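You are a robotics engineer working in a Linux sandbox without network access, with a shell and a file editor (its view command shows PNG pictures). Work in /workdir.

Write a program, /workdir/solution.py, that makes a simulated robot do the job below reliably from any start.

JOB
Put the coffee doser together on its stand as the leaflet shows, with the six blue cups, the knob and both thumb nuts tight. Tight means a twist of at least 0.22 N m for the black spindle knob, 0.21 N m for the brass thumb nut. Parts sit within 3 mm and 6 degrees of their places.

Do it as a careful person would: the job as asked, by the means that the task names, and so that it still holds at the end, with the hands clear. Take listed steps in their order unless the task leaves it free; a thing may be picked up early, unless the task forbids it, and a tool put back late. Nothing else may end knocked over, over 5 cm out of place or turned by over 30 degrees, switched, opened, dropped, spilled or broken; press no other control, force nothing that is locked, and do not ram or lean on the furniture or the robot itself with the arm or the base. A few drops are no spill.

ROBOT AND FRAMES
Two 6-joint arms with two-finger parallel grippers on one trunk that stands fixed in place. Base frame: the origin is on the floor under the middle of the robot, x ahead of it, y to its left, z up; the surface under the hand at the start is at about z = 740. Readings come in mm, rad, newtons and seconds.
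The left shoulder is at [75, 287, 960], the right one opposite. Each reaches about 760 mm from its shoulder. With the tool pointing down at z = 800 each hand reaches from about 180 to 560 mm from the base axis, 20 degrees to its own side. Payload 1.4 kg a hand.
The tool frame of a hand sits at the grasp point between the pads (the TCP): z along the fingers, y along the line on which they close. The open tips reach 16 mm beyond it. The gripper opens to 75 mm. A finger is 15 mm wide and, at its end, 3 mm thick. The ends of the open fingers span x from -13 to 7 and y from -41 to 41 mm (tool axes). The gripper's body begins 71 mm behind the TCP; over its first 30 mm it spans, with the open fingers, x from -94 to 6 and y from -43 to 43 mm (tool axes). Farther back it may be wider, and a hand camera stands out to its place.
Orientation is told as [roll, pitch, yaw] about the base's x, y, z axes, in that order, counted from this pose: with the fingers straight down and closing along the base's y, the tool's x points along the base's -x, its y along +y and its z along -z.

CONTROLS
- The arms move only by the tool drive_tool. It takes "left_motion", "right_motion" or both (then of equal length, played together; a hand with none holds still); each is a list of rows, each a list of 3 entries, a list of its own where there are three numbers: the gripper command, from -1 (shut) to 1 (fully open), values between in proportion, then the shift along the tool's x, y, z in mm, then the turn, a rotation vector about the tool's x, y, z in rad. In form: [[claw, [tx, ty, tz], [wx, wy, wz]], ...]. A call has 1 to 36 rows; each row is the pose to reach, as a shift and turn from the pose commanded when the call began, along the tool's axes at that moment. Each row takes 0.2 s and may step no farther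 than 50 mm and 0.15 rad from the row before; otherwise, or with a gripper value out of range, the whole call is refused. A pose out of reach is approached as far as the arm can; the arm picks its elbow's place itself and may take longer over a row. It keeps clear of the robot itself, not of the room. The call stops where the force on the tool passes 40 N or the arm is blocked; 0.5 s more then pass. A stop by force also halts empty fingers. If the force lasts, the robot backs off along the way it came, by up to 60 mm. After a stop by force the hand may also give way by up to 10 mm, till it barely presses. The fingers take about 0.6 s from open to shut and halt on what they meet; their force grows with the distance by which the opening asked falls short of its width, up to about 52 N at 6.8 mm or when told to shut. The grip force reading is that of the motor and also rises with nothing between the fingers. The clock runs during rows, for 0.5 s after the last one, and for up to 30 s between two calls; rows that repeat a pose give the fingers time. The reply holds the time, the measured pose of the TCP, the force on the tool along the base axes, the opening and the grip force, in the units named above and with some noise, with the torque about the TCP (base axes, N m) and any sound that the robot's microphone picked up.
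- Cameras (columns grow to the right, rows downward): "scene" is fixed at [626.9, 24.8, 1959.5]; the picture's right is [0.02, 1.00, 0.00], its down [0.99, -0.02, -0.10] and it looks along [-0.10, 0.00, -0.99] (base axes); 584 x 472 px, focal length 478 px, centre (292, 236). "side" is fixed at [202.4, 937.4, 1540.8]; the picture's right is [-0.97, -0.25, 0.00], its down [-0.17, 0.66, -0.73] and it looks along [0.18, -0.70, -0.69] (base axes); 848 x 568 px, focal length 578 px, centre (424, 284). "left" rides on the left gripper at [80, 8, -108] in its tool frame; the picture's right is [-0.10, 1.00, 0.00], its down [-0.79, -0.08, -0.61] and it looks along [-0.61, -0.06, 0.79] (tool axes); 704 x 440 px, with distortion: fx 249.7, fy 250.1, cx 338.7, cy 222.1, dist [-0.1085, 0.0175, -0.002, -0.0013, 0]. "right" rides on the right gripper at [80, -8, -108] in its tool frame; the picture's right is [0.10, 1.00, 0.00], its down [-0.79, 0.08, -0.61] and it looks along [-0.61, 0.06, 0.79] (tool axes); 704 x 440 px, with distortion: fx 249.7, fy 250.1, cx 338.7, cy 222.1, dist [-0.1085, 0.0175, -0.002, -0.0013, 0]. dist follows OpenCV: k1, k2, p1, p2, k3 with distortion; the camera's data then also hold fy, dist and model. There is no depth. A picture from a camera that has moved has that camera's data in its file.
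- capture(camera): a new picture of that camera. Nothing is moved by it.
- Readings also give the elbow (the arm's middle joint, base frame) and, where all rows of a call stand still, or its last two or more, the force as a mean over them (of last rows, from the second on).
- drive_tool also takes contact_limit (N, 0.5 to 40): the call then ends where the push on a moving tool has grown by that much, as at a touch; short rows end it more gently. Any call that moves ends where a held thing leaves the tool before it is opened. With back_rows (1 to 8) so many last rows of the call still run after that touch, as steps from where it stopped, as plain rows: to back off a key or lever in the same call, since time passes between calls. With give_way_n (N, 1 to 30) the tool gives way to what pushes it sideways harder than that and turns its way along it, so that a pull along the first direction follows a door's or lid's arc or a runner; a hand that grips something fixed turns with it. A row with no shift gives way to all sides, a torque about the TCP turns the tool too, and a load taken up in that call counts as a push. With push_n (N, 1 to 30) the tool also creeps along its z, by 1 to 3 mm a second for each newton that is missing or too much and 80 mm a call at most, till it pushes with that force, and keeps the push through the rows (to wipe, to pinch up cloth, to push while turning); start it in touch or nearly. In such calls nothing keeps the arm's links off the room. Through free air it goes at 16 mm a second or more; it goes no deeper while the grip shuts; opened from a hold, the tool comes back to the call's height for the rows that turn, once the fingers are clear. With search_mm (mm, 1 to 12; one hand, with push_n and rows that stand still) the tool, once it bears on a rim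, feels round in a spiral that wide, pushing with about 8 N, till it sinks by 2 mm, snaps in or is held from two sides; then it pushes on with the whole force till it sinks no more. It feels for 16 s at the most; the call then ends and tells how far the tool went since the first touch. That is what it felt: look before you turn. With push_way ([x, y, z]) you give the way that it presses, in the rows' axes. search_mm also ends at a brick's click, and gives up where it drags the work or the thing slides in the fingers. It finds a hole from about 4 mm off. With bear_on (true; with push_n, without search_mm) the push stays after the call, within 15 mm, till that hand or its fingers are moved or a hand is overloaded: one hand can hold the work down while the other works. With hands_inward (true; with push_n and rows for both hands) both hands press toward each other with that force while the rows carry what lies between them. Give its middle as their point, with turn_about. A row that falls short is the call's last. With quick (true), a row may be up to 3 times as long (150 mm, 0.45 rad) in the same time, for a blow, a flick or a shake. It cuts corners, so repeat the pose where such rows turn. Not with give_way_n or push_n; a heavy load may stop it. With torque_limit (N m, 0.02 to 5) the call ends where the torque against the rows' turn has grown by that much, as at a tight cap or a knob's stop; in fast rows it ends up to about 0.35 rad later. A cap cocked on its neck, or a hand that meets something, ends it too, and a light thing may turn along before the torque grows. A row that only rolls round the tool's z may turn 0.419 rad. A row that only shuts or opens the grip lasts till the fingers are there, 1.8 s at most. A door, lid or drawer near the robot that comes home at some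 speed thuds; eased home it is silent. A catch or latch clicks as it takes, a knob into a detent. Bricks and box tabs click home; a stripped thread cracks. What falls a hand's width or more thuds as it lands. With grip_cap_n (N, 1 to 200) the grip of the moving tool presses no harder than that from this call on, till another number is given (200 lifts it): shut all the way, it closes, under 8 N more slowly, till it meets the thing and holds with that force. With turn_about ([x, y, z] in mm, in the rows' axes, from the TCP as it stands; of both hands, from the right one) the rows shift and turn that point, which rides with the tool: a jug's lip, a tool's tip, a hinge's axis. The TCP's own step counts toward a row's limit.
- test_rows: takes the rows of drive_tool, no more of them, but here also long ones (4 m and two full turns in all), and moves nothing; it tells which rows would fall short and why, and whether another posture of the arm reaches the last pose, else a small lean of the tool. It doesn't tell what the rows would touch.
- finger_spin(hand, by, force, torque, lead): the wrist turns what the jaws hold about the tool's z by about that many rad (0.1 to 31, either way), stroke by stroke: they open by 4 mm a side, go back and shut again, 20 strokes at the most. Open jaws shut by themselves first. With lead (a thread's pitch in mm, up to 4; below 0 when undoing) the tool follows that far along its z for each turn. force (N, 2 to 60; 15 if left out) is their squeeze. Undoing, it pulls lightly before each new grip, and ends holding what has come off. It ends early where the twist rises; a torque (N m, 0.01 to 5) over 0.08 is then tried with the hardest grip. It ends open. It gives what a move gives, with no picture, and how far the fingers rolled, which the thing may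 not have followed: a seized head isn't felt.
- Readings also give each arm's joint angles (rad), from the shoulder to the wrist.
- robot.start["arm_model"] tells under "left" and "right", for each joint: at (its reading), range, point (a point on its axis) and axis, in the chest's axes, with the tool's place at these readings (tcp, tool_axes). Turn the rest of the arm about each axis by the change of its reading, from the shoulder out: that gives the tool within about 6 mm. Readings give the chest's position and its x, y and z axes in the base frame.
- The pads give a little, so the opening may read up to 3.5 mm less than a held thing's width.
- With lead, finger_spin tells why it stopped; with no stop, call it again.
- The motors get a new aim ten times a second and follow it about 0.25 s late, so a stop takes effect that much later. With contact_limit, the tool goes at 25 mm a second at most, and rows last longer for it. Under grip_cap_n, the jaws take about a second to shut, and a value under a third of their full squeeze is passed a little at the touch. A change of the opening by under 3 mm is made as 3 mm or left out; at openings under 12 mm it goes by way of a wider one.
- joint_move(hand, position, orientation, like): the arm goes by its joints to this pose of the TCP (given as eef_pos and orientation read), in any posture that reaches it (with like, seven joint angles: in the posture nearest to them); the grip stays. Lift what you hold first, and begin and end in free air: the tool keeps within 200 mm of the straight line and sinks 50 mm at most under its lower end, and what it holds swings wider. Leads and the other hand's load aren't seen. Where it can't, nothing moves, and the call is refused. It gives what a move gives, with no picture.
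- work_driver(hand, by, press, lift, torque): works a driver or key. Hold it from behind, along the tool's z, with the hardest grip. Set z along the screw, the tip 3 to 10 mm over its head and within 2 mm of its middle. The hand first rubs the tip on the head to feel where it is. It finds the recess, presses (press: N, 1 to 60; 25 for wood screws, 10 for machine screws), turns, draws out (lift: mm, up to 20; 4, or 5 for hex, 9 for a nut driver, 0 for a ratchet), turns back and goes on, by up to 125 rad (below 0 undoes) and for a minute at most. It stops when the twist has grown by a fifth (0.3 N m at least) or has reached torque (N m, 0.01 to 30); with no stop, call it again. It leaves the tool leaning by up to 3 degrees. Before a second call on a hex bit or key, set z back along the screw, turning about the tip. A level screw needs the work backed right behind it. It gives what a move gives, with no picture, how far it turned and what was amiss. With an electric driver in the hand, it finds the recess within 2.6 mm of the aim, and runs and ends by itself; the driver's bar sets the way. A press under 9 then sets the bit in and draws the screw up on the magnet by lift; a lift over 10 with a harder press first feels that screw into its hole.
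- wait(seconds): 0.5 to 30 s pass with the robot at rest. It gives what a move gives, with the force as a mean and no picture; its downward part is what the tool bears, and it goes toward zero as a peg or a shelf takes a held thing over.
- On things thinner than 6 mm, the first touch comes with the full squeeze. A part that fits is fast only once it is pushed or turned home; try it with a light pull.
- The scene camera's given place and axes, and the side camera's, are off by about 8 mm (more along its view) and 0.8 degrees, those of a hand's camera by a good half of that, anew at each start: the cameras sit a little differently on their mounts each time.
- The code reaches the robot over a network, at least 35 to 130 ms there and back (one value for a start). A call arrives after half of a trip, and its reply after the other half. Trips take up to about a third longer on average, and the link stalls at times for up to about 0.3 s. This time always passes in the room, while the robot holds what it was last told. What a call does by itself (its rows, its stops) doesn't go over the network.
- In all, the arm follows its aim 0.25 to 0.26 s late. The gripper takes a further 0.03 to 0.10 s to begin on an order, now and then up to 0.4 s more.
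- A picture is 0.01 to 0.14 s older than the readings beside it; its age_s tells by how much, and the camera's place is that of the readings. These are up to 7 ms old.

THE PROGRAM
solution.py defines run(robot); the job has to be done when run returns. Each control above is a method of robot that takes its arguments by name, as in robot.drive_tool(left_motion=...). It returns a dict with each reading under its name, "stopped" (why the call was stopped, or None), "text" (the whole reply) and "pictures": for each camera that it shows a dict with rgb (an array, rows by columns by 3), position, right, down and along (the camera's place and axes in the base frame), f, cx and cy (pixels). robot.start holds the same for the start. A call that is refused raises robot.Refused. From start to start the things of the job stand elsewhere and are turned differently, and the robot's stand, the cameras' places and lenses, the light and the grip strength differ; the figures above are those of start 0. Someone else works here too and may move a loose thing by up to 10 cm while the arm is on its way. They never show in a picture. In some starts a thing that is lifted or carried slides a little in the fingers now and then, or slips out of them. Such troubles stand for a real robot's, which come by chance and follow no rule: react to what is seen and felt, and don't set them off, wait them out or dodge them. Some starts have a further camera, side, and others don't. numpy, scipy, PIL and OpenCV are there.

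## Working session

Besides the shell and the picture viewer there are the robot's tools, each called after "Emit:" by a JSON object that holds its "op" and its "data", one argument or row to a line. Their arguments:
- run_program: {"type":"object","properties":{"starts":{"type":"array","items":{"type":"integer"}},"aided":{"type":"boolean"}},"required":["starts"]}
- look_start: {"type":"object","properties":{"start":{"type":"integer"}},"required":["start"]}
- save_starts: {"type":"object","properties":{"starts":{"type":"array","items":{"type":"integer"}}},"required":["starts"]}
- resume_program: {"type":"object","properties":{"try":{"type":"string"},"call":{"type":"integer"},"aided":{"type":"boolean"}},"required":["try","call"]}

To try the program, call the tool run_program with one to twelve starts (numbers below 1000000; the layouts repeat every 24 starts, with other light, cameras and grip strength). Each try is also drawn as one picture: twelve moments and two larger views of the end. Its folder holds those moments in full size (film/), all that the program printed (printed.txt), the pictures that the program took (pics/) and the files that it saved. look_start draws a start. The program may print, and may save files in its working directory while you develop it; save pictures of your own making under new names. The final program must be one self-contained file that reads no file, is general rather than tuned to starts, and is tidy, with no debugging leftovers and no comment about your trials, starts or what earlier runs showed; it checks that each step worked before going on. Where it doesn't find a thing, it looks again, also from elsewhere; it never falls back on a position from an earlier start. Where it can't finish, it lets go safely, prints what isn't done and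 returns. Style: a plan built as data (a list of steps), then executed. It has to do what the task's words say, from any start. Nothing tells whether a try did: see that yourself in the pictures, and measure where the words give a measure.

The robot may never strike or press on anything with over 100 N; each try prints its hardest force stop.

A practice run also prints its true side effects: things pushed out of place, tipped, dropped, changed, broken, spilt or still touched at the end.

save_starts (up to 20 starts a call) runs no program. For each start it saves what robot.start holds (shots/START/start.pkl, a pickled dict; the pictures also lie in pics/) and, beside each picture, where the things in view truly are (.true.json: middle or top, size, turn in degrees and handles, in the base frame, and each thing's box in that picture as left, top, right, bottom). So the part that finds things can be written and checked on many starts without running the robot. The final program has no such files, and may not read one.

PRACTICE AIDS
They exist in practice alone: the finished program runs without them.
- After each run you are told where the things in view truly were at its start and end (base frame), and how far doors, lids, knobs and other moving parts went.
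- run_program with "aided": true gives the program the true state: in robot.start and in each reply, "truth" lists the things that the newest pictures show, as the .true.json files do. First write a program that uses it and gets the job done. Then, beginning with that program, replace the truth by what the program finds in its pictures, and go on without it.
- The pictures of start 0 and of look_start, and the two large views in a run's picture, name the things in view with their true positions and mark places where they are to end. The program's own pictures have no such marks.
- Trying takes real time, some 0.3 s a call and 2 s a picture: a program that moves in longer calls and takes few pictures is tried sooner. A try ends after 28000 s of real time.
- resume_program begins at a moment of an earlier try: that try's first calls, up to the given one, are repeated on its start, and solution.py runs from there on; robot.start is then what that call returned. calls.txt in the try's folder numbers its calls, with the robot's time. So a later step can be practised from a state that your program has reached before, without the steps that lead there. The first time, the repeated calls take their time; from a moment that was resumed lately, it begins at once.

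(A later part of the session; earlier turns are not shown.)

View /workdir/runs/028_start202/film.png

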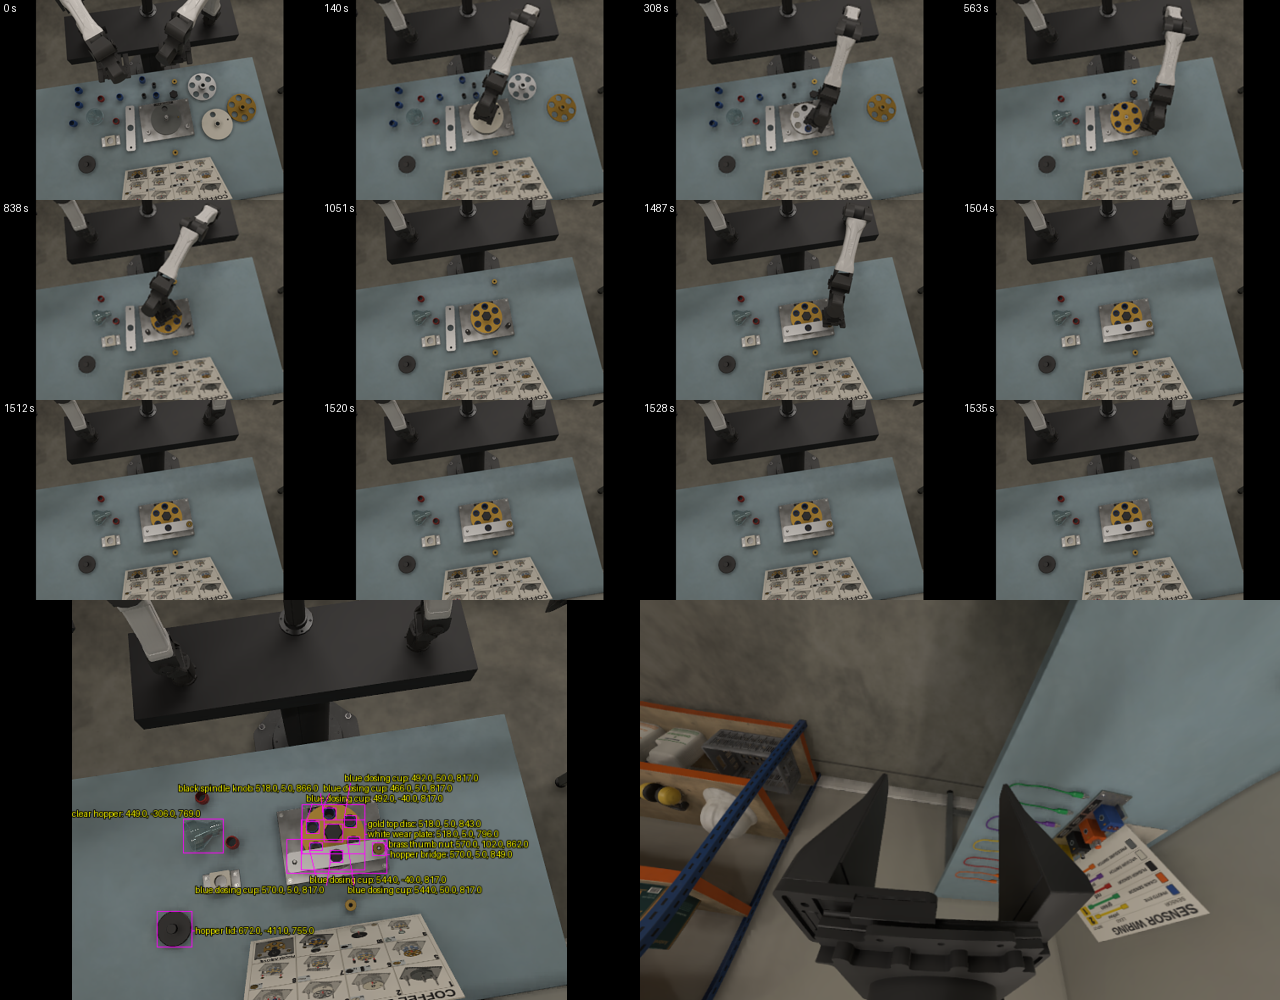

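```bash
cd /workdir; wc -l src/*.py; cat dev/build.py; cat src/a_geometry.py src/b_solids.py src/c_parts.py
```

```text
  158 src/a_geometry.py
  137 src/b_solids.py
  123 src/c_parts.py
  319 src/d_vision.py
  218 src/e_arm.py
  197 src/f_bench.py
  222 src/g_planner.py
   79 src/h_skills.py
  235 src/i_handling.py
  112 src/j_screwing.py
   92 src/k_plan.py
 1892 total
import sys,glob
src=''.join(open(f).read() for f in sorted(glob.glob('/workdir/src/*.py')))
for extra in sys.argv[1:]: src+='\n\n'+open(extra).read()
open('/workdir/solution.py','w').write(src)
compile(src,'solution.py','exec')
"""Puts the coffee doser together on its stand.

Parts are found by matching edge and colour models to the pictures.  Each arm is calibrated against the stand with
its own camera.  PLAN lists the leaflet's steps; `run` carries them out one by one and checks each of them.
Lengths are in mm and angles in rad.  A pose is a 4 x 4 matrix; a twist is a shift and a rotation vector.
"""
from collections import namedtuple
from functools import lru_cache
from itertools import product

import cv2
import numpy as np
from scipy.spatial import ConvexHull
from scipy.spatial.transform import Rotation

TABLE = 740.0
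DEG = np.pi / 180
UP = np.array([0.0, 0.0, 1.0])


# ---------------------------------------------------------------- poses

def norm(v):
    return np.sqrt(np.einsum('...i,...i', v, v))


def unit(v):
    return np.asarray(v, float) / (norm(v)[..., None] + 1e-12)


def wrap(angle, period=2 * np.pi):
    return (angle + period / 2) % period - period / 2


def shift(x=0.0, y=0.0, z=0.0):
    T = np.tile(np.eye(4), np.broadcast(x, y, z).shape + (1, 1))
    T[..., 0, 3], T[..., 1, 3], T[..., 2, 3] = x, y, z
    return T


def turn(axis, angle):
    """A turn about the x, y or z axis (0, 1 or 2)."""
    T = np.tile(np.eye(4), np.shape(angle) + (1, 1))
    i, j = (axis + 1) % 3, (axis + 2) % 3
    T[..., i, i] = T[..., j, j] = np.cos(angle)
    T[..., j, i] = np.sin(angle)
    T[..., i, j] = -np.sin(angle)
    return T


def upright(x, y, z, yaw=0.0):
    return shift(x, y, z) @ turn(2, yaw)


def frame(position, axes):
    T = shift(*position)
    T[:3, :3] = axes
    return T


def inv(T):
    return np.linalg.inv(T)


def apply(T, points):
    return np.asarray(points, float) @ np.swapaxes(T[..., :3, :3], -1, -2) + T[..., None, :3, 3]


def origin(T):
    return T[..., :3, 3]


def yaw_of(T):
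    return np.arctan2(T[..., 1, 0] - T[..., 0, 1], T[..., 0, 0] + T[..., 1, 1])


def tilt_of(T):
    return np.arccos(np.clip(T[..., 2, 2], -1, 1))


def twisted(T, twist):
    """The pose shifted, and turned about its own origin, along the outer axes."""
    twist = np.asarray(twist, float)
    R = Rotation.from_rotvec(twist[..., 3:].reshape(-1, 3)).as_matrix().reshape(twist.shape[:-1] + (3, 3))
    out = np.tile(np.eye(4), np.broadcast_shapes(T.shape[:-2], twist.shape[:-1]) + (1, 1))
    out[..., :3, :3], out[..., :3, 3] = R @ T[..., :3, :3], origin(T) + twist[..., :3]
    return out


def between(A, B):
    """The twist that takes pose A to pose B."""
    R = B[..., :3, :3] @ np.swapaxes(A[..., :3, :3], -1, -2)
    w = Rotation.from_matrix(R.reshape(-1, 3, 3)).as_rotvec().reshape(R.shape[:-2] + (3,))
    return np.concatenate([origin(B) - origin(A), w], -1)


def spread(*sigmas):
    return np.diag(np.square(np.array(sigmas, float)) + 1e-12)


# ---------------------------------------------------------------- kinematics

SIDE = {'left': 1.0, 'right': -1.0}
DOWN = np.diag([-1.0, 1.0, -1.0, 1.0])
JOINT_LOW = np.array([-2.583, -1.535, 0.30, -1.535, 0.035, -2.059])
JOINT_HIGH = np.array([3.019, 2.059, 3.054, 1.535, 3.106, 2.059])
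UPPER_ARM, FOREARM, FOREARM_BEND, WRIST = 264.0, np.hypot(245, 60), np.arctan2(60, 245), 74.0
TOOL = DOWN @ shift(44, 0, 166.3)


def shoulder(side):
    return np.array([60.0, 300.0 * side, 960.0])


def chain(side, q):
    """The tool's pose, and a point on and the direction of each joint's axis."""
    q, quarter = np.moveaxis(np.asarray(q, float), -1, 0), np.pi / 2
    T1 = shift(*shoulder(side)) @ turn(2, -side * q[0])
    T2 = T1 @ shift(x=20) @ turn(1, q[1])
    T3 = T2 @ shift(z=UPPER_ARM) @ turn(1, q[2] - quarter)
    T4 = T3 @ shift(245, 0, 60) @ turn(1, q[3] - quarter)
    T5 = T4 @ shift(z=-WRIST) @ turn(0, side * (q[4] - quarter))
    T6 = T5 @ turn(2, side * q[5])
    points = np.stack([origin(T) for T in (T1, T2, T3, T4, T5, T6)], -2)
    axes = [-side * T1[..., :3, 2], T2[..., :3, 1], T3[..., :3, 1], T4[..., :3, 1], side * T5[..., :3, 0],
            side * T6[..., :3, 2]]
    return T6 @ TOOL, points, np.stack(axes, -2)


def jacobian(side, q, point):
    _, points, axes = chain(side, q)
    return np.swapaxes(np.concatenate([np.cross(axes, point[..., None, :] - points), axes], -1), -1, -2)


def solve_joints(side, T):
    """Joint angles for a tool pose; where it is too far away, the elbow's angle comes out below its range."""
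    T = T @ inv(TOOL)
    x, y, z = np.moveaxis(origin(T) - shoulder(side), -1, 0)
    azimuth = np.arctan2(y, x)
    M = turn(2, -azimuth) @ T
    pitch = np.arctan2(M[..., 0, 2], M[..., 2, 2])
    r, z = np.hypot(x, y) - 20 + WRIST * np.sin(pitch), z + WRIST * np.cos(pitch)
    c = np.clip((r * r + z * z - UPPER_ARM ** 2 - FOREARM ** 2) / (2 * UPPER_ARM * FOREARM), -1, 1)
    q2 = np.arctan2(r, z) - np.arctan2(FOREARM * np.sqrt(1 - c * c), UPPER_ARM + FOREARM * c)
    q3 = np.arccos(c) + FOREARM_BEND
    q5 = np.pi / 2 - side * np.arcsin(np.clip(M[..., 1, 2], -1, 1))
    q6 = side * np.arctan2(M[..., 1, 0], M[..., 1, 1])
    return np.stack([-side * azimuth, q2, q3, pitch - q2 - q3 + np.pi, q5, q6], -1)


def joint_margin(q):
    """How far the joints are from their limits, and the elbow from being straight."""
    return np.minimum(np.minimum(q - JOINT_LOW, JOINT_HIGH - q).min(-1), 0.6 * (q[..., 2] - 0.42))


def pointing(yaw, lean):
    """The tool's axes when it faces along `yaw` with the fingers leaning outward from straight down."""
    return turn(2, yaw) @ turn(1, -np.asarray(lean, float)) @ DOWN


# ---------------------------------------------------------------- solids

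def segment(a, b, step):
    a, b = np.asarray(a, float), np.asarray(b, float)
    n = max(2, int(norm(b - a) / step + 0.37))
    return a + (np.arange(n)[:, None] + 0.5) / n * (b - a), np.tile(unit(b - a), (n, 1))


def ring(radius, n=6, start=0.0):
    a = start + np.arange(n) * 2 * np.pi / n
    return radius * np.c_[np.cos(a), np.sin(a)]


def box(x0, x1, y0, y1):
    return [(x0, y0), (x1, y0), (x1, y1), (x0, y1)]


def clip_rays(distance, rate, near=0.0, far=1.0):
    """The stretch of each ray that lies behind all of some planes."""
    rate = np.where(np.abs(rate) < 1e-9, 1e-9, rate)
    t = -distance / rate
    return (np.maximum(near, np.where(rate < 0, t, -np.inf).max(1)),
            np.minimum(far, np.where(rate > 0, t, np.inf).min(1)))


class Round:
    """A cylinder or cone along z with through holes.  `show` names the edges that show: bottom, top, sides."""

    def __init__(self, z0, z1, r0, r1=None, at=(0, 0), holes=(), show='bts'):
        self.z0, self.z1, self.r0, self.r1 = z0, z1, r0, r0 if r1 is None else r1
        self.at, self.holes, self.show = np.array(at, float), holes, show
        self.slope = (self.r1 - r0) / (z1 - z0)
        self.reach = norm(self.at) + max(r0, self.r1)

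    def radius(self, z):
        return self.r0 + self.slope * (z - self.z0)

    def edges(self, eye, step):
        out = []
        for key, z in (('b', self.z0), ('t', self.z1)):
            if key in self.show:
                u = ring(1, max(12, int(2 * np.pi * self.radius(z) / step + 0.37)))
                out.append((np.c_[self.at + self.radius(z) * u, np.full(len(u), z)], np.c_[-u[:, 1], u[:, 0], 0 * u[:, 0]]))
        d = eye[:2] - self.at
        k = self.radius(eye[2]) / (norm(d) + 1e-9)
        if 's' in self.show and abs(k) < 1:
            for a in np.arctan2(d[1], d[0]) + np.arccos(k) * np.array([1, -1]):
                u = np.array([np.cos(a), np.sin(a)])
                out.append(segment([*(self.at + self.r0 * u), self.z0], [*(self.at + self.r1 * u), self.z1], step))
        return out + [e for hole in self.holes for e in hole.edges(eye, step)]

    def sideways(self, P):
        return norm(P[..., :2] - self.at) - self.radius(np.clip(P[..., 2], self.z0, self.z1))

    def distance(self, P):
        side, high = self.sideways(P), np.maximum(self.z0 - P[..., 2], P[..., 2] - self.z1)
        return np.hypot(np.maximum(side, 0), np.maximum(high, 0)) + np.minimum(np.maximum(side, high), 0)

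    def stretch(self, P, D, near, far, skin):
        r, dr = self.radius(P[:, 2]) - skin, self.slope * D[:, 2]
        p, d = P[:, :2] - self.at, D[:, :2]
        a = np.maximum((d * d).sum(1) - dr * dr, 1e-6)
        b, c = (p * d).sum(1) - r * dr, (p * p).sum(1) - r * r
        root = np.sqrt(np.maximum(b * b - a * c, 0))
        return np.maximum(near, (-b - root) / a), np.minimum(far, (-b + root) / a)

    def blocks(self, P, D, skin=0.3):
        """Which of the rays from P to P + D pass through the solid."""
        near, far = clip_rays(np.c_[self.z0 - P[:, 2], P[:, 2] - self.z1] + skin, np.c_[-D[:, 2], D[:, 2]])
        near, far = self.stretch(P, D, near, far, skin)
        hit = near < far
        i = np.flatnonzero(hit)
        for hole in self.holes if len(i) else ():
            enters, leaves = (hole.sideways(P[i] + t[i, None] * D[i]) < skin for t in (near, far))
            hit[i[enters & leaves]] = False
        return hit


class Prism(Round):
    """A convex outline, counter-clockwise, raised along z."""

    def __init__(self, z0, z1, corners, holes=(), show='bts'):
        self.z0, self.z1, self.corners, self.holes, self.show = z0, z1, np.array(corners, float), holes, show
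        along = unit(np.roll(self.corners, -1, 0) - self.corners)
        self.normals = np.c_[along[:, 1], -along[:, 0]]
        self.offsets = (self.normals * self.corners).sum(1)
        self.reach = norm(self.corners).max()

    def edges(self, eye, step):
        out = []
        for a, b in zip(self.corners, np.roll(self.corners, -1, 0)):
            out += [segment([*a, z], [*b, z], step) for key, z in (('b', self.z0), ('t', self.z1)) if key in self.show]
            if 's' in self.show:
                out.append(segment([*a, self.z0], [*a, self.z1], step))
        return out + [e for hole in self.holes for e in hole.edges(eye, step)]

    def sideways(self, P):
        return (P[..., :2] @ self.normals.T - self.offsets).max(-1)

    def stretch(self, P, D, near, far, skin):
        return clip_rays(P[:, :2] @ self.normals.T - self.offsets + skin, D[:, :2] @ self.normals.T, near, far)


class Hull:
    """The convex hull of some points."""

    def __init__(self, points):
        hull = ConvexHull(np.array(points, float))
        self.planes, self.facets = hull.equations, hull.points[hull.simplices]

    def blocks(self, P, D, skin=-0.5):
        near, far = clip_rays(P @ self.planes[:, :3].T + self.planes[:, 3] + skin, D @ self.planes[:, :3].T)
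        return near < far

    def surface(self, step):
        points = []
        for a, b, c in self.facets:
            n = int(max(norm(b - a), norm(c - a), norm(c - b)) / step * 1.5) + 1
            points += [a + (i * (b - a) + j * (c - a)) / n for i in range(n + 1) for j in range(n + 1 - i)]
        points = np.vstack([self.facets.reshape(-1, 3), points])
        return points[np.unique(np.round(points / step), axis=0, return_index=True)[1]]


def hidden(solids, P, eye):
    hit = np.zeros(len(P), bool)
    for solid in solids:
        hit |= solid.blocks(P, eye - P)
    return hit


def outline(solids, eye, step):
    """Points on the edges that are seen from `eye`, and the edges' directions there."""
    P, T = (np.vstack(a) for a in zip(*[e for solid in solids for e in solid.edges(eye, step)]))
    seen = ~hidden(solids, P, eye)
    return P[seen], T[seen]


# ---------------------------------------------------------------- the things on the table

# period: the turn after which it looks the same (0 if round).  count: how many there are.
Kind = namedtuple('Kind', 'solids colour period count')
POSTS = [(52.0, 97.0), (52.0, -97.0)]
POCKETS = ring(52.0)
HEXAGON = ring(1.0, start=30 * DEG)

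KINDS = {
    'stand': Kind([
        Prism(0, 11.6, box(-94.5, 94.5, -129.6, 129.6)),
        Prism(11.0, 12.0, box(-91.5, -79.5, -49.8, 49.8), show='t'),
        Round(11.6, 45.0, 75.9, holes=[Round(0, 45.0, 13.6, at=(-52.4, 0), show='t')]),
        Round(45.0, 51.7, 3.8, at=(0, 60.0), show='ts'),
        Round(45.0, 65.3, 9.6, show='ts'),
        Prism(65.3, 111.2, 9.3 * HEXAGON, show='ts'),
        Round(111.2, 129.2, 4.8, show='ts'),
        *[Round(11.6, 57.6, 10.8, at=post) for post in POSTS],
        *[Round(57.6, 128.0, 3.9, at=post, show='ts') for post in POSTS]], 'grey', 2 * np.pi, 1),
    'platform': Kind([Prism(830.0, 895.0, box(-200.0, 162.0, -445.0, 445.0))], 'black', 2 * np.pi, 0),
    'leaflet': Kind([Prism(-210.0, 210.0, [(0, 0), (152.0, 0), (151.0, 265.0), (0, 5.0)])], 'white', 2 * np.pi, 1),
    'plate': Kind([
        Round(0, 9.8, 78.0, holes=[Round(0, 9.8, 13.6, at=(-52.4, 0), show='bt'),
                                   Round(0, 9.8, 4.1, at=(0, 60.0), show='t')]),
        Round(9.8, 22.0, 13.0, holes=[Round(0, 22.0, 9.7, show='t')])], 'white', 2 * np.pi, 1),
    'disc': Kind([
        Round(0, 6.7, 74.0, holes=[Round(0, 6.7, 15.2, at=pocket, show='bt') for pocket in POCKETS]),
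        Round(6.7, 24.0, 15.7, holes=[Prism(0, 24.0, 9.7 * HEXAGON, show='t')])], 'gold', np.pi / 3, 1),
    'rotor': Kind([
        Round(0, 7.7, 74.0, holes=[Round(0, 7.7, 15.3, at=pocket, show='bt') for pocket in POCKETS]),
        Round(7.7, 36.0, 18.9, holes=[Prism(0, 36.0, 9.7 * HEXAGON, show='t')])], 'grey', np.pi / 3, 1),
    'bridge': Kind([
        Prism(0, 12.0, [(-109.0, -23.1), (109.0, -23.1), (114.0, -18.1), (114.0, 18.1), (109.0, 23.1), (-109.0, 23.1),
                        (-114.0, 18.1), (-114.0, -18.1)], show='bt',
              holes=[Round(0, 12.0, 14.9, show='bt'), Round(0, 12.0, 4.4, at=(97.0, 0), show='t'),
                     Round(0, 12.0, 4.4, at=(-97.0, 0), show='t')])], 'grey', np.pi, 1),
    'lid': Kind([
        Round(0, 7.0, 35.0, show='bs'),
        Round(7.0, 10.0, 41.5),
        Round(10.0, 18.3, 6.0, show=''),
        Round(18.3, 31.0, 11.2)], 'black', 0, 1),
    'holder': Kind([
        Prism(0, 3.0, box(-24.0, 24.0, -46.0, 46.0), show='t'),
        Prism(3.0, 19.0, box(-24.5, 24.5, -24.5, 24.5), holes=[Round(0, 19.0, 15.0, show='t')], show='bt')],
        'grey', np.pi, 1),
    'cup': Kind([
        Round(0, 8.0, 14.3, show='bs'),
        Round(8.0, 36.0, 16.4),
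        Round(36.0, 44.0, 14.3, holes=[Round(0, 44.0, 11.8, show='t')], show='ts')], 'blue', 0, 6),
    'red cup': Kind([
        Round(0, 8.0, 14.3, show='bs'),
        Round(8.0, 24.0, 16.4),
        Round(24.0, 32.0, 14.3, holes=[Round(0, 32.0, 11.8, show='t')], show='ts')], 'red', 0, 2),
    'knob': Kind([
        Round(0, 7.7, 11.4, show='bs'),
        Round(7.7, 9.5, 18.7, 20.3, show='b'),
        Round(9.5, 20.0, 20.3, show='s'),
        Round(20.0, 21.9, 20.3, 18.7, show='t')], 'black', 0, 1),
    'nut': Kind([
        Round(0, 5.6, 9.0, show='bs'),
        Round(5.6, 15.0, 13.8, holes=[Round(0, 15.0, 4.1, show='t')])], 'gold', 0, 2),
    'spacer': Kind([Round(0, 45.0, 10.6, holes=[Round(0, 45.0, 4.2, show='t')])], 'black', 0, 2),
    'hopper': Kind([
        Round(0, 13.0, 13.5, show='bs'),
        Round(13.0, 31.0, 18.6, show='bs'),
        Round(31.0, 63.4, 18.6, 40.2, show='s'),
        Round(63.4, 84.0, 40.2)], 'clear', 0, 1),
}


class Thing:
    """Something on the table.  Its state is fixed, loose, held or placed."""

    def __init__(self, name, pose):
        self.name, self.kind, self.pose = name, KINDS[name], pose
        self.state = 'fixed' if name in ('stand', 'platform', 'leaflet', 'holder') else 'loose'
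        self.solids = self.kind.solids
        self.low, self.high = min(s.z0 for s in self.solids), max(s.z1 for s in self.solids)
        self.reach, self.waist = max((s.reach, s.z0) for s in self.solids)
        self.size = np.hypot(self.reach, (self.high - self.low) / 2)

    def middle(self):
        return apply(self.pose, [[0, 0, (self.low + self.high) / 2]])[0]

    def local(self, points):
        return apply(inv(self.pose), points)

    def distance(self, points):
        P = self.local(points)
        return np.min([solid.distance(P) for solid in self.solids], 0)

    def hides(self, points, eye):
        to_middle = self.middle() - eye
        near = norm(np.cross(unit(points - eye), to_middle)) < self.size
        hit = np.zeros(len(points), bool)
        if near.any() and self.kind.colour != 'clear':
            hit[near] = hidden(self.solids, self.local(points[near]), self.local([eye])[0])
        return hit


# ---------------------------------------------------------------- the gripper, in its tool frame

# A finger's corners as x, distance from its inner face, and z.
TIP, KNEE, HEEL = (6.37, 1.91, 13.02), (7.23, 6.25, -14.65), (7.88, 20.58, -50.61)
PAD_BACK, PAD_FRONT, BLADE = (4.71, 0, 14.89), (-7.86, 0, 14.4), (-44.28, 0, -39.81)
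FINGER = [Hull([TIP, KNEE, PAD_BACK, PAD_FRONT, (-7.9, 2, 13), (7.2, 0, -14.65), (-27.4, 0, -14.65), (-27.4, 5, -14.65)]),
          Hull([KNEE, HEEL, BLADE, (7.2, 0, -14.65), (-27.4, 0, -14.65), (-27.4, 5, -14.65), (-44.3, 10, -39.8)]
               + [(x, y, -71) for x in (7.9, -60) for y in (0, 20.6)])]
BODY = [Hull(list(product((-94, 8), (-45, 45), (-101, -66)))), Hull(list(product((-80, -8), (-36, 36), (-175, -101))))]
CAMERA_CASE = Hull(list(product((-12, 12), (-12, 12), (-26, -1))))
CAMERA = np.array([[-0.0972, -0.7869, -0.6094, 80], [0.9953, -0.0771, -0.0592, 8], [-0.0004, -0.6123, 0.7906, -108],
                   [0, 0, 0, 1]])


def finger_frames(gap):
    return [shift(y=side * gap / 2) @ np.diag([1, side, 1, 1]) for side in (1.0, -1.0)]


def nominal_mount(side):
    T = np.diag([1, side, 1, 1]) @ CAMERA @ np.diag([side, 1, 1, 1])
    return frame(origin(T), Rotation.from_matrix(T[:3, :3]).as_matrix())
```

```bash
cd /workdir; cat src/d_vision.py
```

```text
# ---------------------------------------------------------------- pictures

def ramp(value, start, end):
    return np.clip((value - start) / (end - start), 0, 1)


class View:
    """A picture with its lens, its pose and whatever of the robot's hand stands in its way."""

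    def __init__(self, picture):
        self.rgb = np.asarray(picture['rgb'], np.float32)
        self.height, self.width = self.rgb.shape[:2]
        self.focus = np.array([picture['f'], picture.get('fy', picture['f'])], float)
        self.centre = np.array([picture['cx'], picture['cy']], float)
        self.lens = np.array(picture.get('dist', np.zeros(5)), float)
        axes = np.array([picture['right'], picture['down'], picture['along']], float).T
        self.pose = frame(picture['position'], Rotation.from_matrix(axes).as_matrix())
        self.smooth = cv2.GaussianBlur(self.rgb, (0, 0), 0.7)
        self.gx = cv2.Sobel(self.smooth, cv2.CV_32F, 1, 0, scale=1 / 8)
        self.gy = cv2.Sobel(self.smooth, cv2.CV_32F, 0, 1, scale=1 / 8)
        self.noise = max(float(np.median(np.sqrt((self.gx[::3, ::3] ** 2).mean(2)))), 0.25)
        self.mount = self.gap = self.table_colour = self.edge_maps = self.colour_maps = None

    def project(self, P):
        """Pixels of points in the camera's frame."""
        z = np.maximum(P[..., 2], 1e-3)
        x, y = np.clip(P[..., 0] / z, -2.6, 2.6), np.clip(P[..., 1] / z, -2.6, 2.6)
        k1, k2, p1, p2, k3 = self.lens
        r2 = x * x + y * y
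        k = 1 + r2 * (k1 + r2 * (k2 + r2 * k3))
        u, v = x * k + 2 * p1 * x * y + p2 * (r2 + 2 * x * x), y * k + p1 * (r2 + 2 * y * y) + 2 * p2 * x * y
        return np.stack([u, v], -1) * self.focus + self.centre

    def pixels(self, points):
        return self.project(apply(inv(self.pose), points))

    def inside(self, uv, border=4):
        return ((uv > border) & (uv < np.array([self.width, self.height]) - border)).all(-1)

    def normals(self, points, directions):
        t = unit(self.pixels(points + 0.05 * directions) - self.pixels(points))
        return np.stack([-t[..., 1], t[..., 0]], -1)

    def sees(self, points, things=()):
        """Which points lie in the picture and behind neither the hand nor one of the things."""
        seen, eye = self.inside(self.pixels(points)), origin(self.pose)
        if self.mount is not None:
            P, lens = apply(self.mount @ inv(self.pose), points), origin(self.mount)
            seen &= (P[:, 2] - lens[2]) > 0.62 * (lens[0] - P[:, 0])
            for finger in finger_frames(self.gap):
                seen[seen] = ~hidden(FINGER, apply(inv(finger), P[seen]), apply(inv(finger), [lens])[0])
        for thing in things:
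            seen[seen] = ~thing.hides(points[seen], eye)
        return seen

    def sight(self, points, things):
        """The pixels of a block of points, and which of them are seen; with `things` None, nothing hides them."""
        uv = self.pixels(points)
        return uv, self.inside(uv) if things is None else self.sees(points.reshape(-1, 3), things).reshape(uv.shape[:-1])

    def sample(self, image, uv):
        uv = np.atleast_3d(uv).astype(np.float32)
        return cv2.remap(image, uv[..., 0], uv[..., 1], cv2.INTER_LINEAR, borderMode=cv2.BORDER_REPLICATE)

    def match(self, uv, normals, blur):
        """How far along its normal each point lies from the nearest clear edge, and how sure that is."""
        offsets = np.arange(-np.ceil(2.5 * blur), np.ceil(2.5 * blur) + 0.1, 0.5)
        nx, ny = normals[:, None, :1], normals[:, None, 1:]
        at, tangent = uv[:, None] + offsets[:, None] * normals[:, None], np.concatenate([-ny, nx], -1)
        gx, gy = (np.mean([self.sample(g, at + s * tangent) for s in (-1.3, 0, 1.3)], 0) for g in (self.gx, self.gy))
        across, along = (np.sqrt((g ** 2).mean(2)) for g in (gx * nx + gy * ny, gy * nx - gx * ny))
        before, here, after = across[:, :-2], across[:, 1:-1], across[:, 2:]
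        where = offsets[1:-1] + np.clip((before - after) / np.minimum(4 * (before - 2 * here + after), -1e-9), -0.25, 0.25)
        strength = np.maximum(across - along, 0)[:, 1:-1]
        weight = (here >= before) * (here > after) * (strength / (strength + 6 * self.noise)) ** 2
        weight = weight * np.exp(-0.5 * (where / blur) ** 2)
        total = weight.sum(1)
        return (weight * where).sum(1) / (total + 1e-9), total / (total + 0.12)

    def edge_score(self, uv, normals):
        """How much more edge than usual runs across each normal."""
        if self.edge_maps is None:
            maps = []
            for c, s in ring(1, 16)[:8].tolist():
                across, along = (np.sqrt((g ** 2).mean(2)) for g in (self.gx * c + self.gy * s, self.gy * c - self.gx * s))
                strength = np.maximum(across - along, 0)
                strength = cv2.GaussianBlur(strength / (strength + 5 * self.noise), (0, 0), 1.0)
                maps.append(strength - cv2.blur(strength, (15, 15)))
            self.edge_maps = np.array(maps) * 4
        way = np.round(np.arctan2(normals[..., 1], normals[..., 0]) * 8 / np.pi).astype(int) % 8
        return self.edge_maps[(way, *self.index(uv))]

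    def index(self, uv):
        uv = (uv + 0.5).astype(int)
        return np.clip(uv[..., 1], 0, self.height - 1), np.clip(uv[..., 0], 0, self.width - 1)

    def measure_table(self, things=()):
        points = np.array(list(product(range(280, 700, 12), range(-560, 560, 12), [TABLE])))
        return np.median(self.smooth[self.index(self.pixels(points[self.sees(points, things)]))], 0)

    def colour_score(self, colour, uv):
        """How much each pixel looks like that colour; all are told by their difference from the table's."""
        if self.colour_maps is None:
            r, g, b = np.moveaxis(np.log((self.smooth + 6) / (self.table_colour + 6)), 2, 0)
            light, blue, green = (r + g + b) / 3, b - r, g - (r + b) / 2
            plain = ramp(blue, -0.55, -0.4) * ramp(blue, 0.25, 0.1)
            glare = ramp(self.smooth.min(2), 205, 235) * ramp(light, 0.08, 0.16)
            grey = np.maximum(plain * ramp(blue, -0.05, -0.12), glare)
            table = ramp(blue, -0.16, -0.08) * ramp(blue, 0.25, 0.12) * ramp(light, -0.9, -0.6) * (1 - glare)
            self.colour_maps = dict(
                blue=ramp(blue, 0.1, 0.3), gold=ramp(blue, -0.3, -0.55) * ramp(green, -0.08, 0.02),
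                red=ramp(blue, -0.25, -0.5) * ramp(green, -0.08, -0.2), black=plain * ramp(light, -0.25, -0.55),
                white=grey * ramp(light, -0.15, 0.15), grey=grey * ramp(light, -1.0, -0.6), table=table,
                clear=table * ramp(light, -0.55, -0.4), light=light)
        return self.colour_maps[colour][self.index(uv)]


# ---------------------------------------------------------------- fitting models to a picture

def visible_edges(view, thing, things):
    """Points and directions, in the thing's own frame, of those of its edges that the picture should show.

    With `things` None, nothing hides them."""
    eye = origin(view.pose)
    step = max(1.2, 3 * norm(thing.middle() - eye) / view.focus[0])
    P, T = outline(thing.solids, thing.local([eye])[0], step)
    if things is None:
        return P, T
    seen = view.sees(apply(thing.pose, P), [other for other in things if other is not thing])
    return P[seen], T[seen]


def adjust(view, things, doubts, camera_doubt, blurs=(3, 2, 1.5, 1, 1), others=()):
    """Moves the camera and the things, each as far as its covariance allows, so that their edges meet the picture's.

    Things with no covariance in `doubts` stay, a held thing goes with the camera, and `others` only hide things.
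    Returns how surely each point on each thing's edges was found, and what the picture tells of the camera's pose.
    """
    free = [thing for thing in things if thing in doubts]
    prior = [np.linalg.inv(c) for c in [camera_doubt] + [doubts[thing] for thing in free]]
    moved, support = np.zeros(6 * len(prior)), {}
    H = np.zeros((len(moved), len(moved)))
    for i, blur in enumerate(blurs):
        if i in (0, len(blurs) - 2):
            edges = {thing: visible_edges(view, thing, [*things, *others]) for thing in things}
        H, b = np.zeros_like(H), np.zeros_like(moved)
        for k, weight in enumerate(prior):
            H[6 * k:6 * k + 6, 6 * k:6 * k + 6], b[6 * k:6 * k + 6] = weight, -weight @ moved[6 * k:6 * k + 6]
        for thing, (P, T) in edges.items():
            if len(P) < 8:
                continue
            W = apply(thing.pose, P)
            uv, normals = view.pixels(W), view.normals(W, T @ thing.pose[:3, :3].T)
            offset, sure = view.match(uv, normals, blur)
            support[thing] = sure
            g = np.stack([((view.pixels(W + step) - uv) * normals).sum(1) / 0.01 for step in 0.01 * np.eye(3)], 1)
            J = np.zeros((len(P), len(moved)))
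            if thing.state != 'held':
                J[:, :6] = -np.c_[g, np.cross(W - origin(view.pose), g)]
            if thing in doubts:
                k = 6 + 6 * free.index(thing)
                J[:, k:k + 6] = np.c_[g, np.cross(W - origin(thing.pose), g)]
            H += 0.4 * (J.T * sure) @ J
            b += 0.4 * (J.T * sure) @ offset
        step = np.linalg.solve(H, b) * (1.4 if blur > 1.5 else 1.0)
        moved += step
        for k, thing in enumerate(free):
            thing.pose = twisted(thing.pose, step[6 + 6 * k:12 + 6 * k])
        before, view.pose = view.pose, twisted(view.pose, step[:6])
        for thing in things:
            if thing.state == 'held':
                thing.pose = view.pose @ inv(before) @ thing.pose
    return support, np.linalg.inv(np.linalg.inv(H)[:6, :6]) - prior[0]


def share(support, things):
    """The share of these things' edges that was found."""
    sure = np.concatenate([support.get(thing, []) for thing in things])
    return sure.mean() if len(sure) else 0.0


def lock_on(view, things, pivot, doubt, others=()):
    """Searches the twists about the pivot, within a wide covariance, for the move that brings the things' edges
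    onto the picture's."""
    edges = [(thing, *visible_edges(view, thing, [*things, *others])) for thing in things]
    W = np.vstack([apply(thing.pose, P) for thing, P, _ in edges])
    T = np.vstack([T @ thing.pose[:3, :3].T for thing, _, T in edges])
    if len(W) < 8:
        return np.eye(4)
    W, T = W[::len(W) // 300 + 1], T[::len(W) // 300 + 1]
    normals, random = view.normals(W, T), np.random.default_rng(0)
    scatter, best = np.linalg.cholesky(doubt), np.zeros((1, 6))
    for count, scale in ((5000, 1.1), (60, 0.35), (60, 0.2), (40, 0.1), (40, 0.05)):
        tries = np.vstack([best, (best[:, None] + scale * random.normal(size=(len(best), count, 6)) @ scatter.T).reshape(-1, 6)])
        uv = view.pixels(apply(twisted(pivot, tries) @ inv(pivot), W))
        best = tries[np.argsort(-(view.edge_score(uv, normals) * view.inside(uv)).sum(1))[:25]]
    return twisted(pivot, best[0]) @ inv(pivot)


def find_mount(view, mount):
    """Where the hand's camera sits, from the outline of the open fingers in its picture."""
    lines = [segment(a, b, 1.8) for a, b in ((TIP, KNEE), (KNEE, HEEL), (PAD_FRONT, PAD_BACK), (BLADE, PAD_FRONT))]
    P, T = (np.vstack(a) for a in zip(*lines))
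    fingers = finger_frames(view.gap)
    W, T = np.vstack([apply(f, P) for f in fingers]), np.vstack([T @ f[:3, :3].T for f in fingers])
    view.pose = mount
    normals = view.normals(W, T)
    inward = np.repeat([view.pixels(apply(f, [(-5, 7, -30)]))[0] for f in fingers], len(P), 0) - view.pixels(W)
    inward = normals * np.sign((inward * normals).sum(1, keepdims=True))
    shifts = np.array(list(product(np.arange(-12, 12.1, 1.5), repeat=3)))
    uv, light = view.pixels(W - shifts[:, None]), np.log(view.smooth.mean(2) + 14)
    contrast = np.clip(view.sample(light, uv - 2 * inward) - view.sample(light, uv + 2 * inward), -0.3, 0.5).mean(1)
    view.pose = shift(*shifts[contrast.argmax()]) @ mount
    prior = np.linalg.inv(spread(4, 4, 4, 0.007, 0.007, 0.007))
    for blur in (3, 2, 2, 1.5, 1, 1, 1):
        uv = view.pixels(W)
        offset, sure = view.match(uv, normals, blur)
        moved = view.project(apply(inv(twisted(view.pose, 1e-4 * np.eye(6))), W))
        J = ((moved - uv) * normals).sum(2) / 1e-4
        step = np.linalg.solve((J * sure) @ J.T + prior, (J * sure) @ offset + prior @ between(view.pose, mount))
        view.pose = twisted(view.pose, step)
    return view.pose


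# ---------------------------------------------------------------- searching for things

def template(view, thing):
    """The thing's edges, and points inside and just outside its silhouette, along the outer axes."""
    eye, middle = origin(view.pose), thing.middle()
    pixel = norm(middle - eye) / view.focus[0]
    P, T = outline(thing.solids, thing.local([eye])[0], max(2.5 * pixel, thing.size / 7))
    u = unit(np.cross(middle - eye, [0.6, 0.8, 0.01]))
    v = unit(np.cross(middle - eye, u))
    grid = np.linspace(-1, 1, 21) * (1.15 * thing.size + 4 * pixel)
    plane = (middle + grid[:, None, None] * u + grid[:, None] * v).reshape(-1, 3)
    covered = hidden(thing.solids, thing.local(2 * plane - eye), thing.local([eye])[0]).reshape(21, 21).astype(np.uint8)
    grown = [cv2.dilate(covered, np.ones((n, n), np.uint8)).ravel() > 0 for n in (3, 5)]
    inner, outer = plane[covered.ravel() > 0], plane[grown[1] & ~grown[0]]
    return apply(thing.pose, P), T @ thing.pose[:3, :3].T, inner[::len(inner) // 50 + 1], outer[::len(outer) // 40 + 1]


def seen_mean(values, seen):
    return (values * seen).sum(1) / np.maximum(seen.sum(1), 0.4 * seen.shape[1] + 1)


def likeness(view, thing, shifts, things=None):
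    """How well the picture shows the thing at each of these shifts from its pose; hidden points don't count."""
    edges, directions, inner, outer = template(view, thing)
    (edges_at, edges_seen), (inner_at, inner_seen), (outer_at, outer_seen) = (
        view.sight(points + shifts[:, None], things) for points in (edges, inner, outer))
    colour, table = view.colour_score(thing.kind.colour, inner_at), view.colour_score('table', outer_at)
    if thing.kind.colour == 'clear':
        around = (view.colour_score('light', outer_at) * table).sum(1) / (table.sum(1) + 1e-6)
        colour = 1.6 * colour * ramp(around[:, None] - view.colour_score('light', inner_at), 0.03, 0.12)
    edge = view.edge_score(edges_at, view.normals(edges, directions))
    return seen_mean(edge, edges_seen) + seen_mean(colour, inner_seen) * (0.6 + 0.4 * seen_mean(table, outer_seen))


def collides(thing, things):
    points = apply(thing.pose, outline(thing.solids, UP * 1e4, 8.0)[0])
    return any(norm(other.middle() - thing.middle()) < other.size + thing.size and other.distance(points).min() < -5
               for other in things) or any(other.name == thing.name and norm(other.middle() - thing.middle()) < 15
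                                           for other in things)


def search(view, name, rest, spots, yaws, things, count=1):
    """The best places for such a thing among the spots on the table, as (score, thing), best first.

    `rest` is its pose at the table's origin, and `things` are those that are known to be there."""
    probe, found = Thing(name, rest), []
    spots = np.c_[spots, np.zeros(len(spots))]
    spots = spots[view.inside(view.pixels(spots + probe.middle()), -20)]
    if len(spots) == 0:
        return []
    hints = spots[:, None] + apply(rest, outline(probe.solids, UP * 1e4, probe.size / 2)[0][::4] * [0.7, 0.7, 1])
    spots = spots[view.colour_score(probe.kind.colour, view.pixels(hints)).mean(1) > 0.3]
    cell = norm(spots.mean(0) + probe.middle() - origin(view.pose)) / 6 if len(spots) else 1
    cells = np.unique(np.round(spots / cell), axis=0, return_inverse=True)[1].ravel()
    for k, yaw in product(np.unique(cells), yaws):
        group = spots[cells == k]
        probe.pose = upright(*group.mean(0), yaw) @ rest
        scores = likeness(view, probe, group - group.mean(0))
        found += [(scores[i], group[i], yaw) for i in np.argsort(-scores)[:40]]
    tried, results = [], []
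    for _, spot, yaw in sorted(found, key=lambda f: -f[0]):
        if len(tried) == 2 * count + 5:
            break
        probe = Thing(name, upright(*spot, yaw) @ rest)
        if all(norm(spot - other) > 0.6 * min(probe.size, 40) for other in tried) and not collides(probe, things):
            tried.append(spot)
            results.append((polish(view, probe, things, len(yaws) == 1), probe))
    best = []
    for score, probe in sorted(results, key=lambda r: -r[0]):
        if not collides(probe, things + [other for _, other in best]):
            best.append((score, probe))
    return best[:count]


def polish(view, thing, things, spin):
    """Fits a thing that lies on the table to the picture, after trying all of its turns if `spin`; gives its score."""
    if spin and thing.name in ('plate', 'rotor', 'disc'):
        poses, scores = thing.pose @ turn(2, np.arange(0, thing.kind.period, 5 * DEG)), []
        adjust(view, [thing], {thing: ON_TABLE}, STILL, (2, 1.5), things)
        poses[:, :3, 3] = origin(thing.pose)
        for thing.pose in poses:
            scores.append(likeness(view, thing, np.zeros((1, 3)))[0])
        thing.pose = poses[np.argmax(scores)]
    adjust(view, [thing], {thing: ON_TABLE}, STILL, (2, 1.5, 1, 1), things)
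    return likeness(view, thing, np.zeros((1, 3)), things)[0]


def grid(x0, x1, y0, y1, step):
    return np.array(list(product(np.arange(x0, x1 + 0.1, step), np.arange(y0, y1 + 0.1, step))))


STILL = spread(0, 0, 0, 0, 0, 0)
ON_TABLE = spread(4, 4, 0, 0, 0, 0.08)
```

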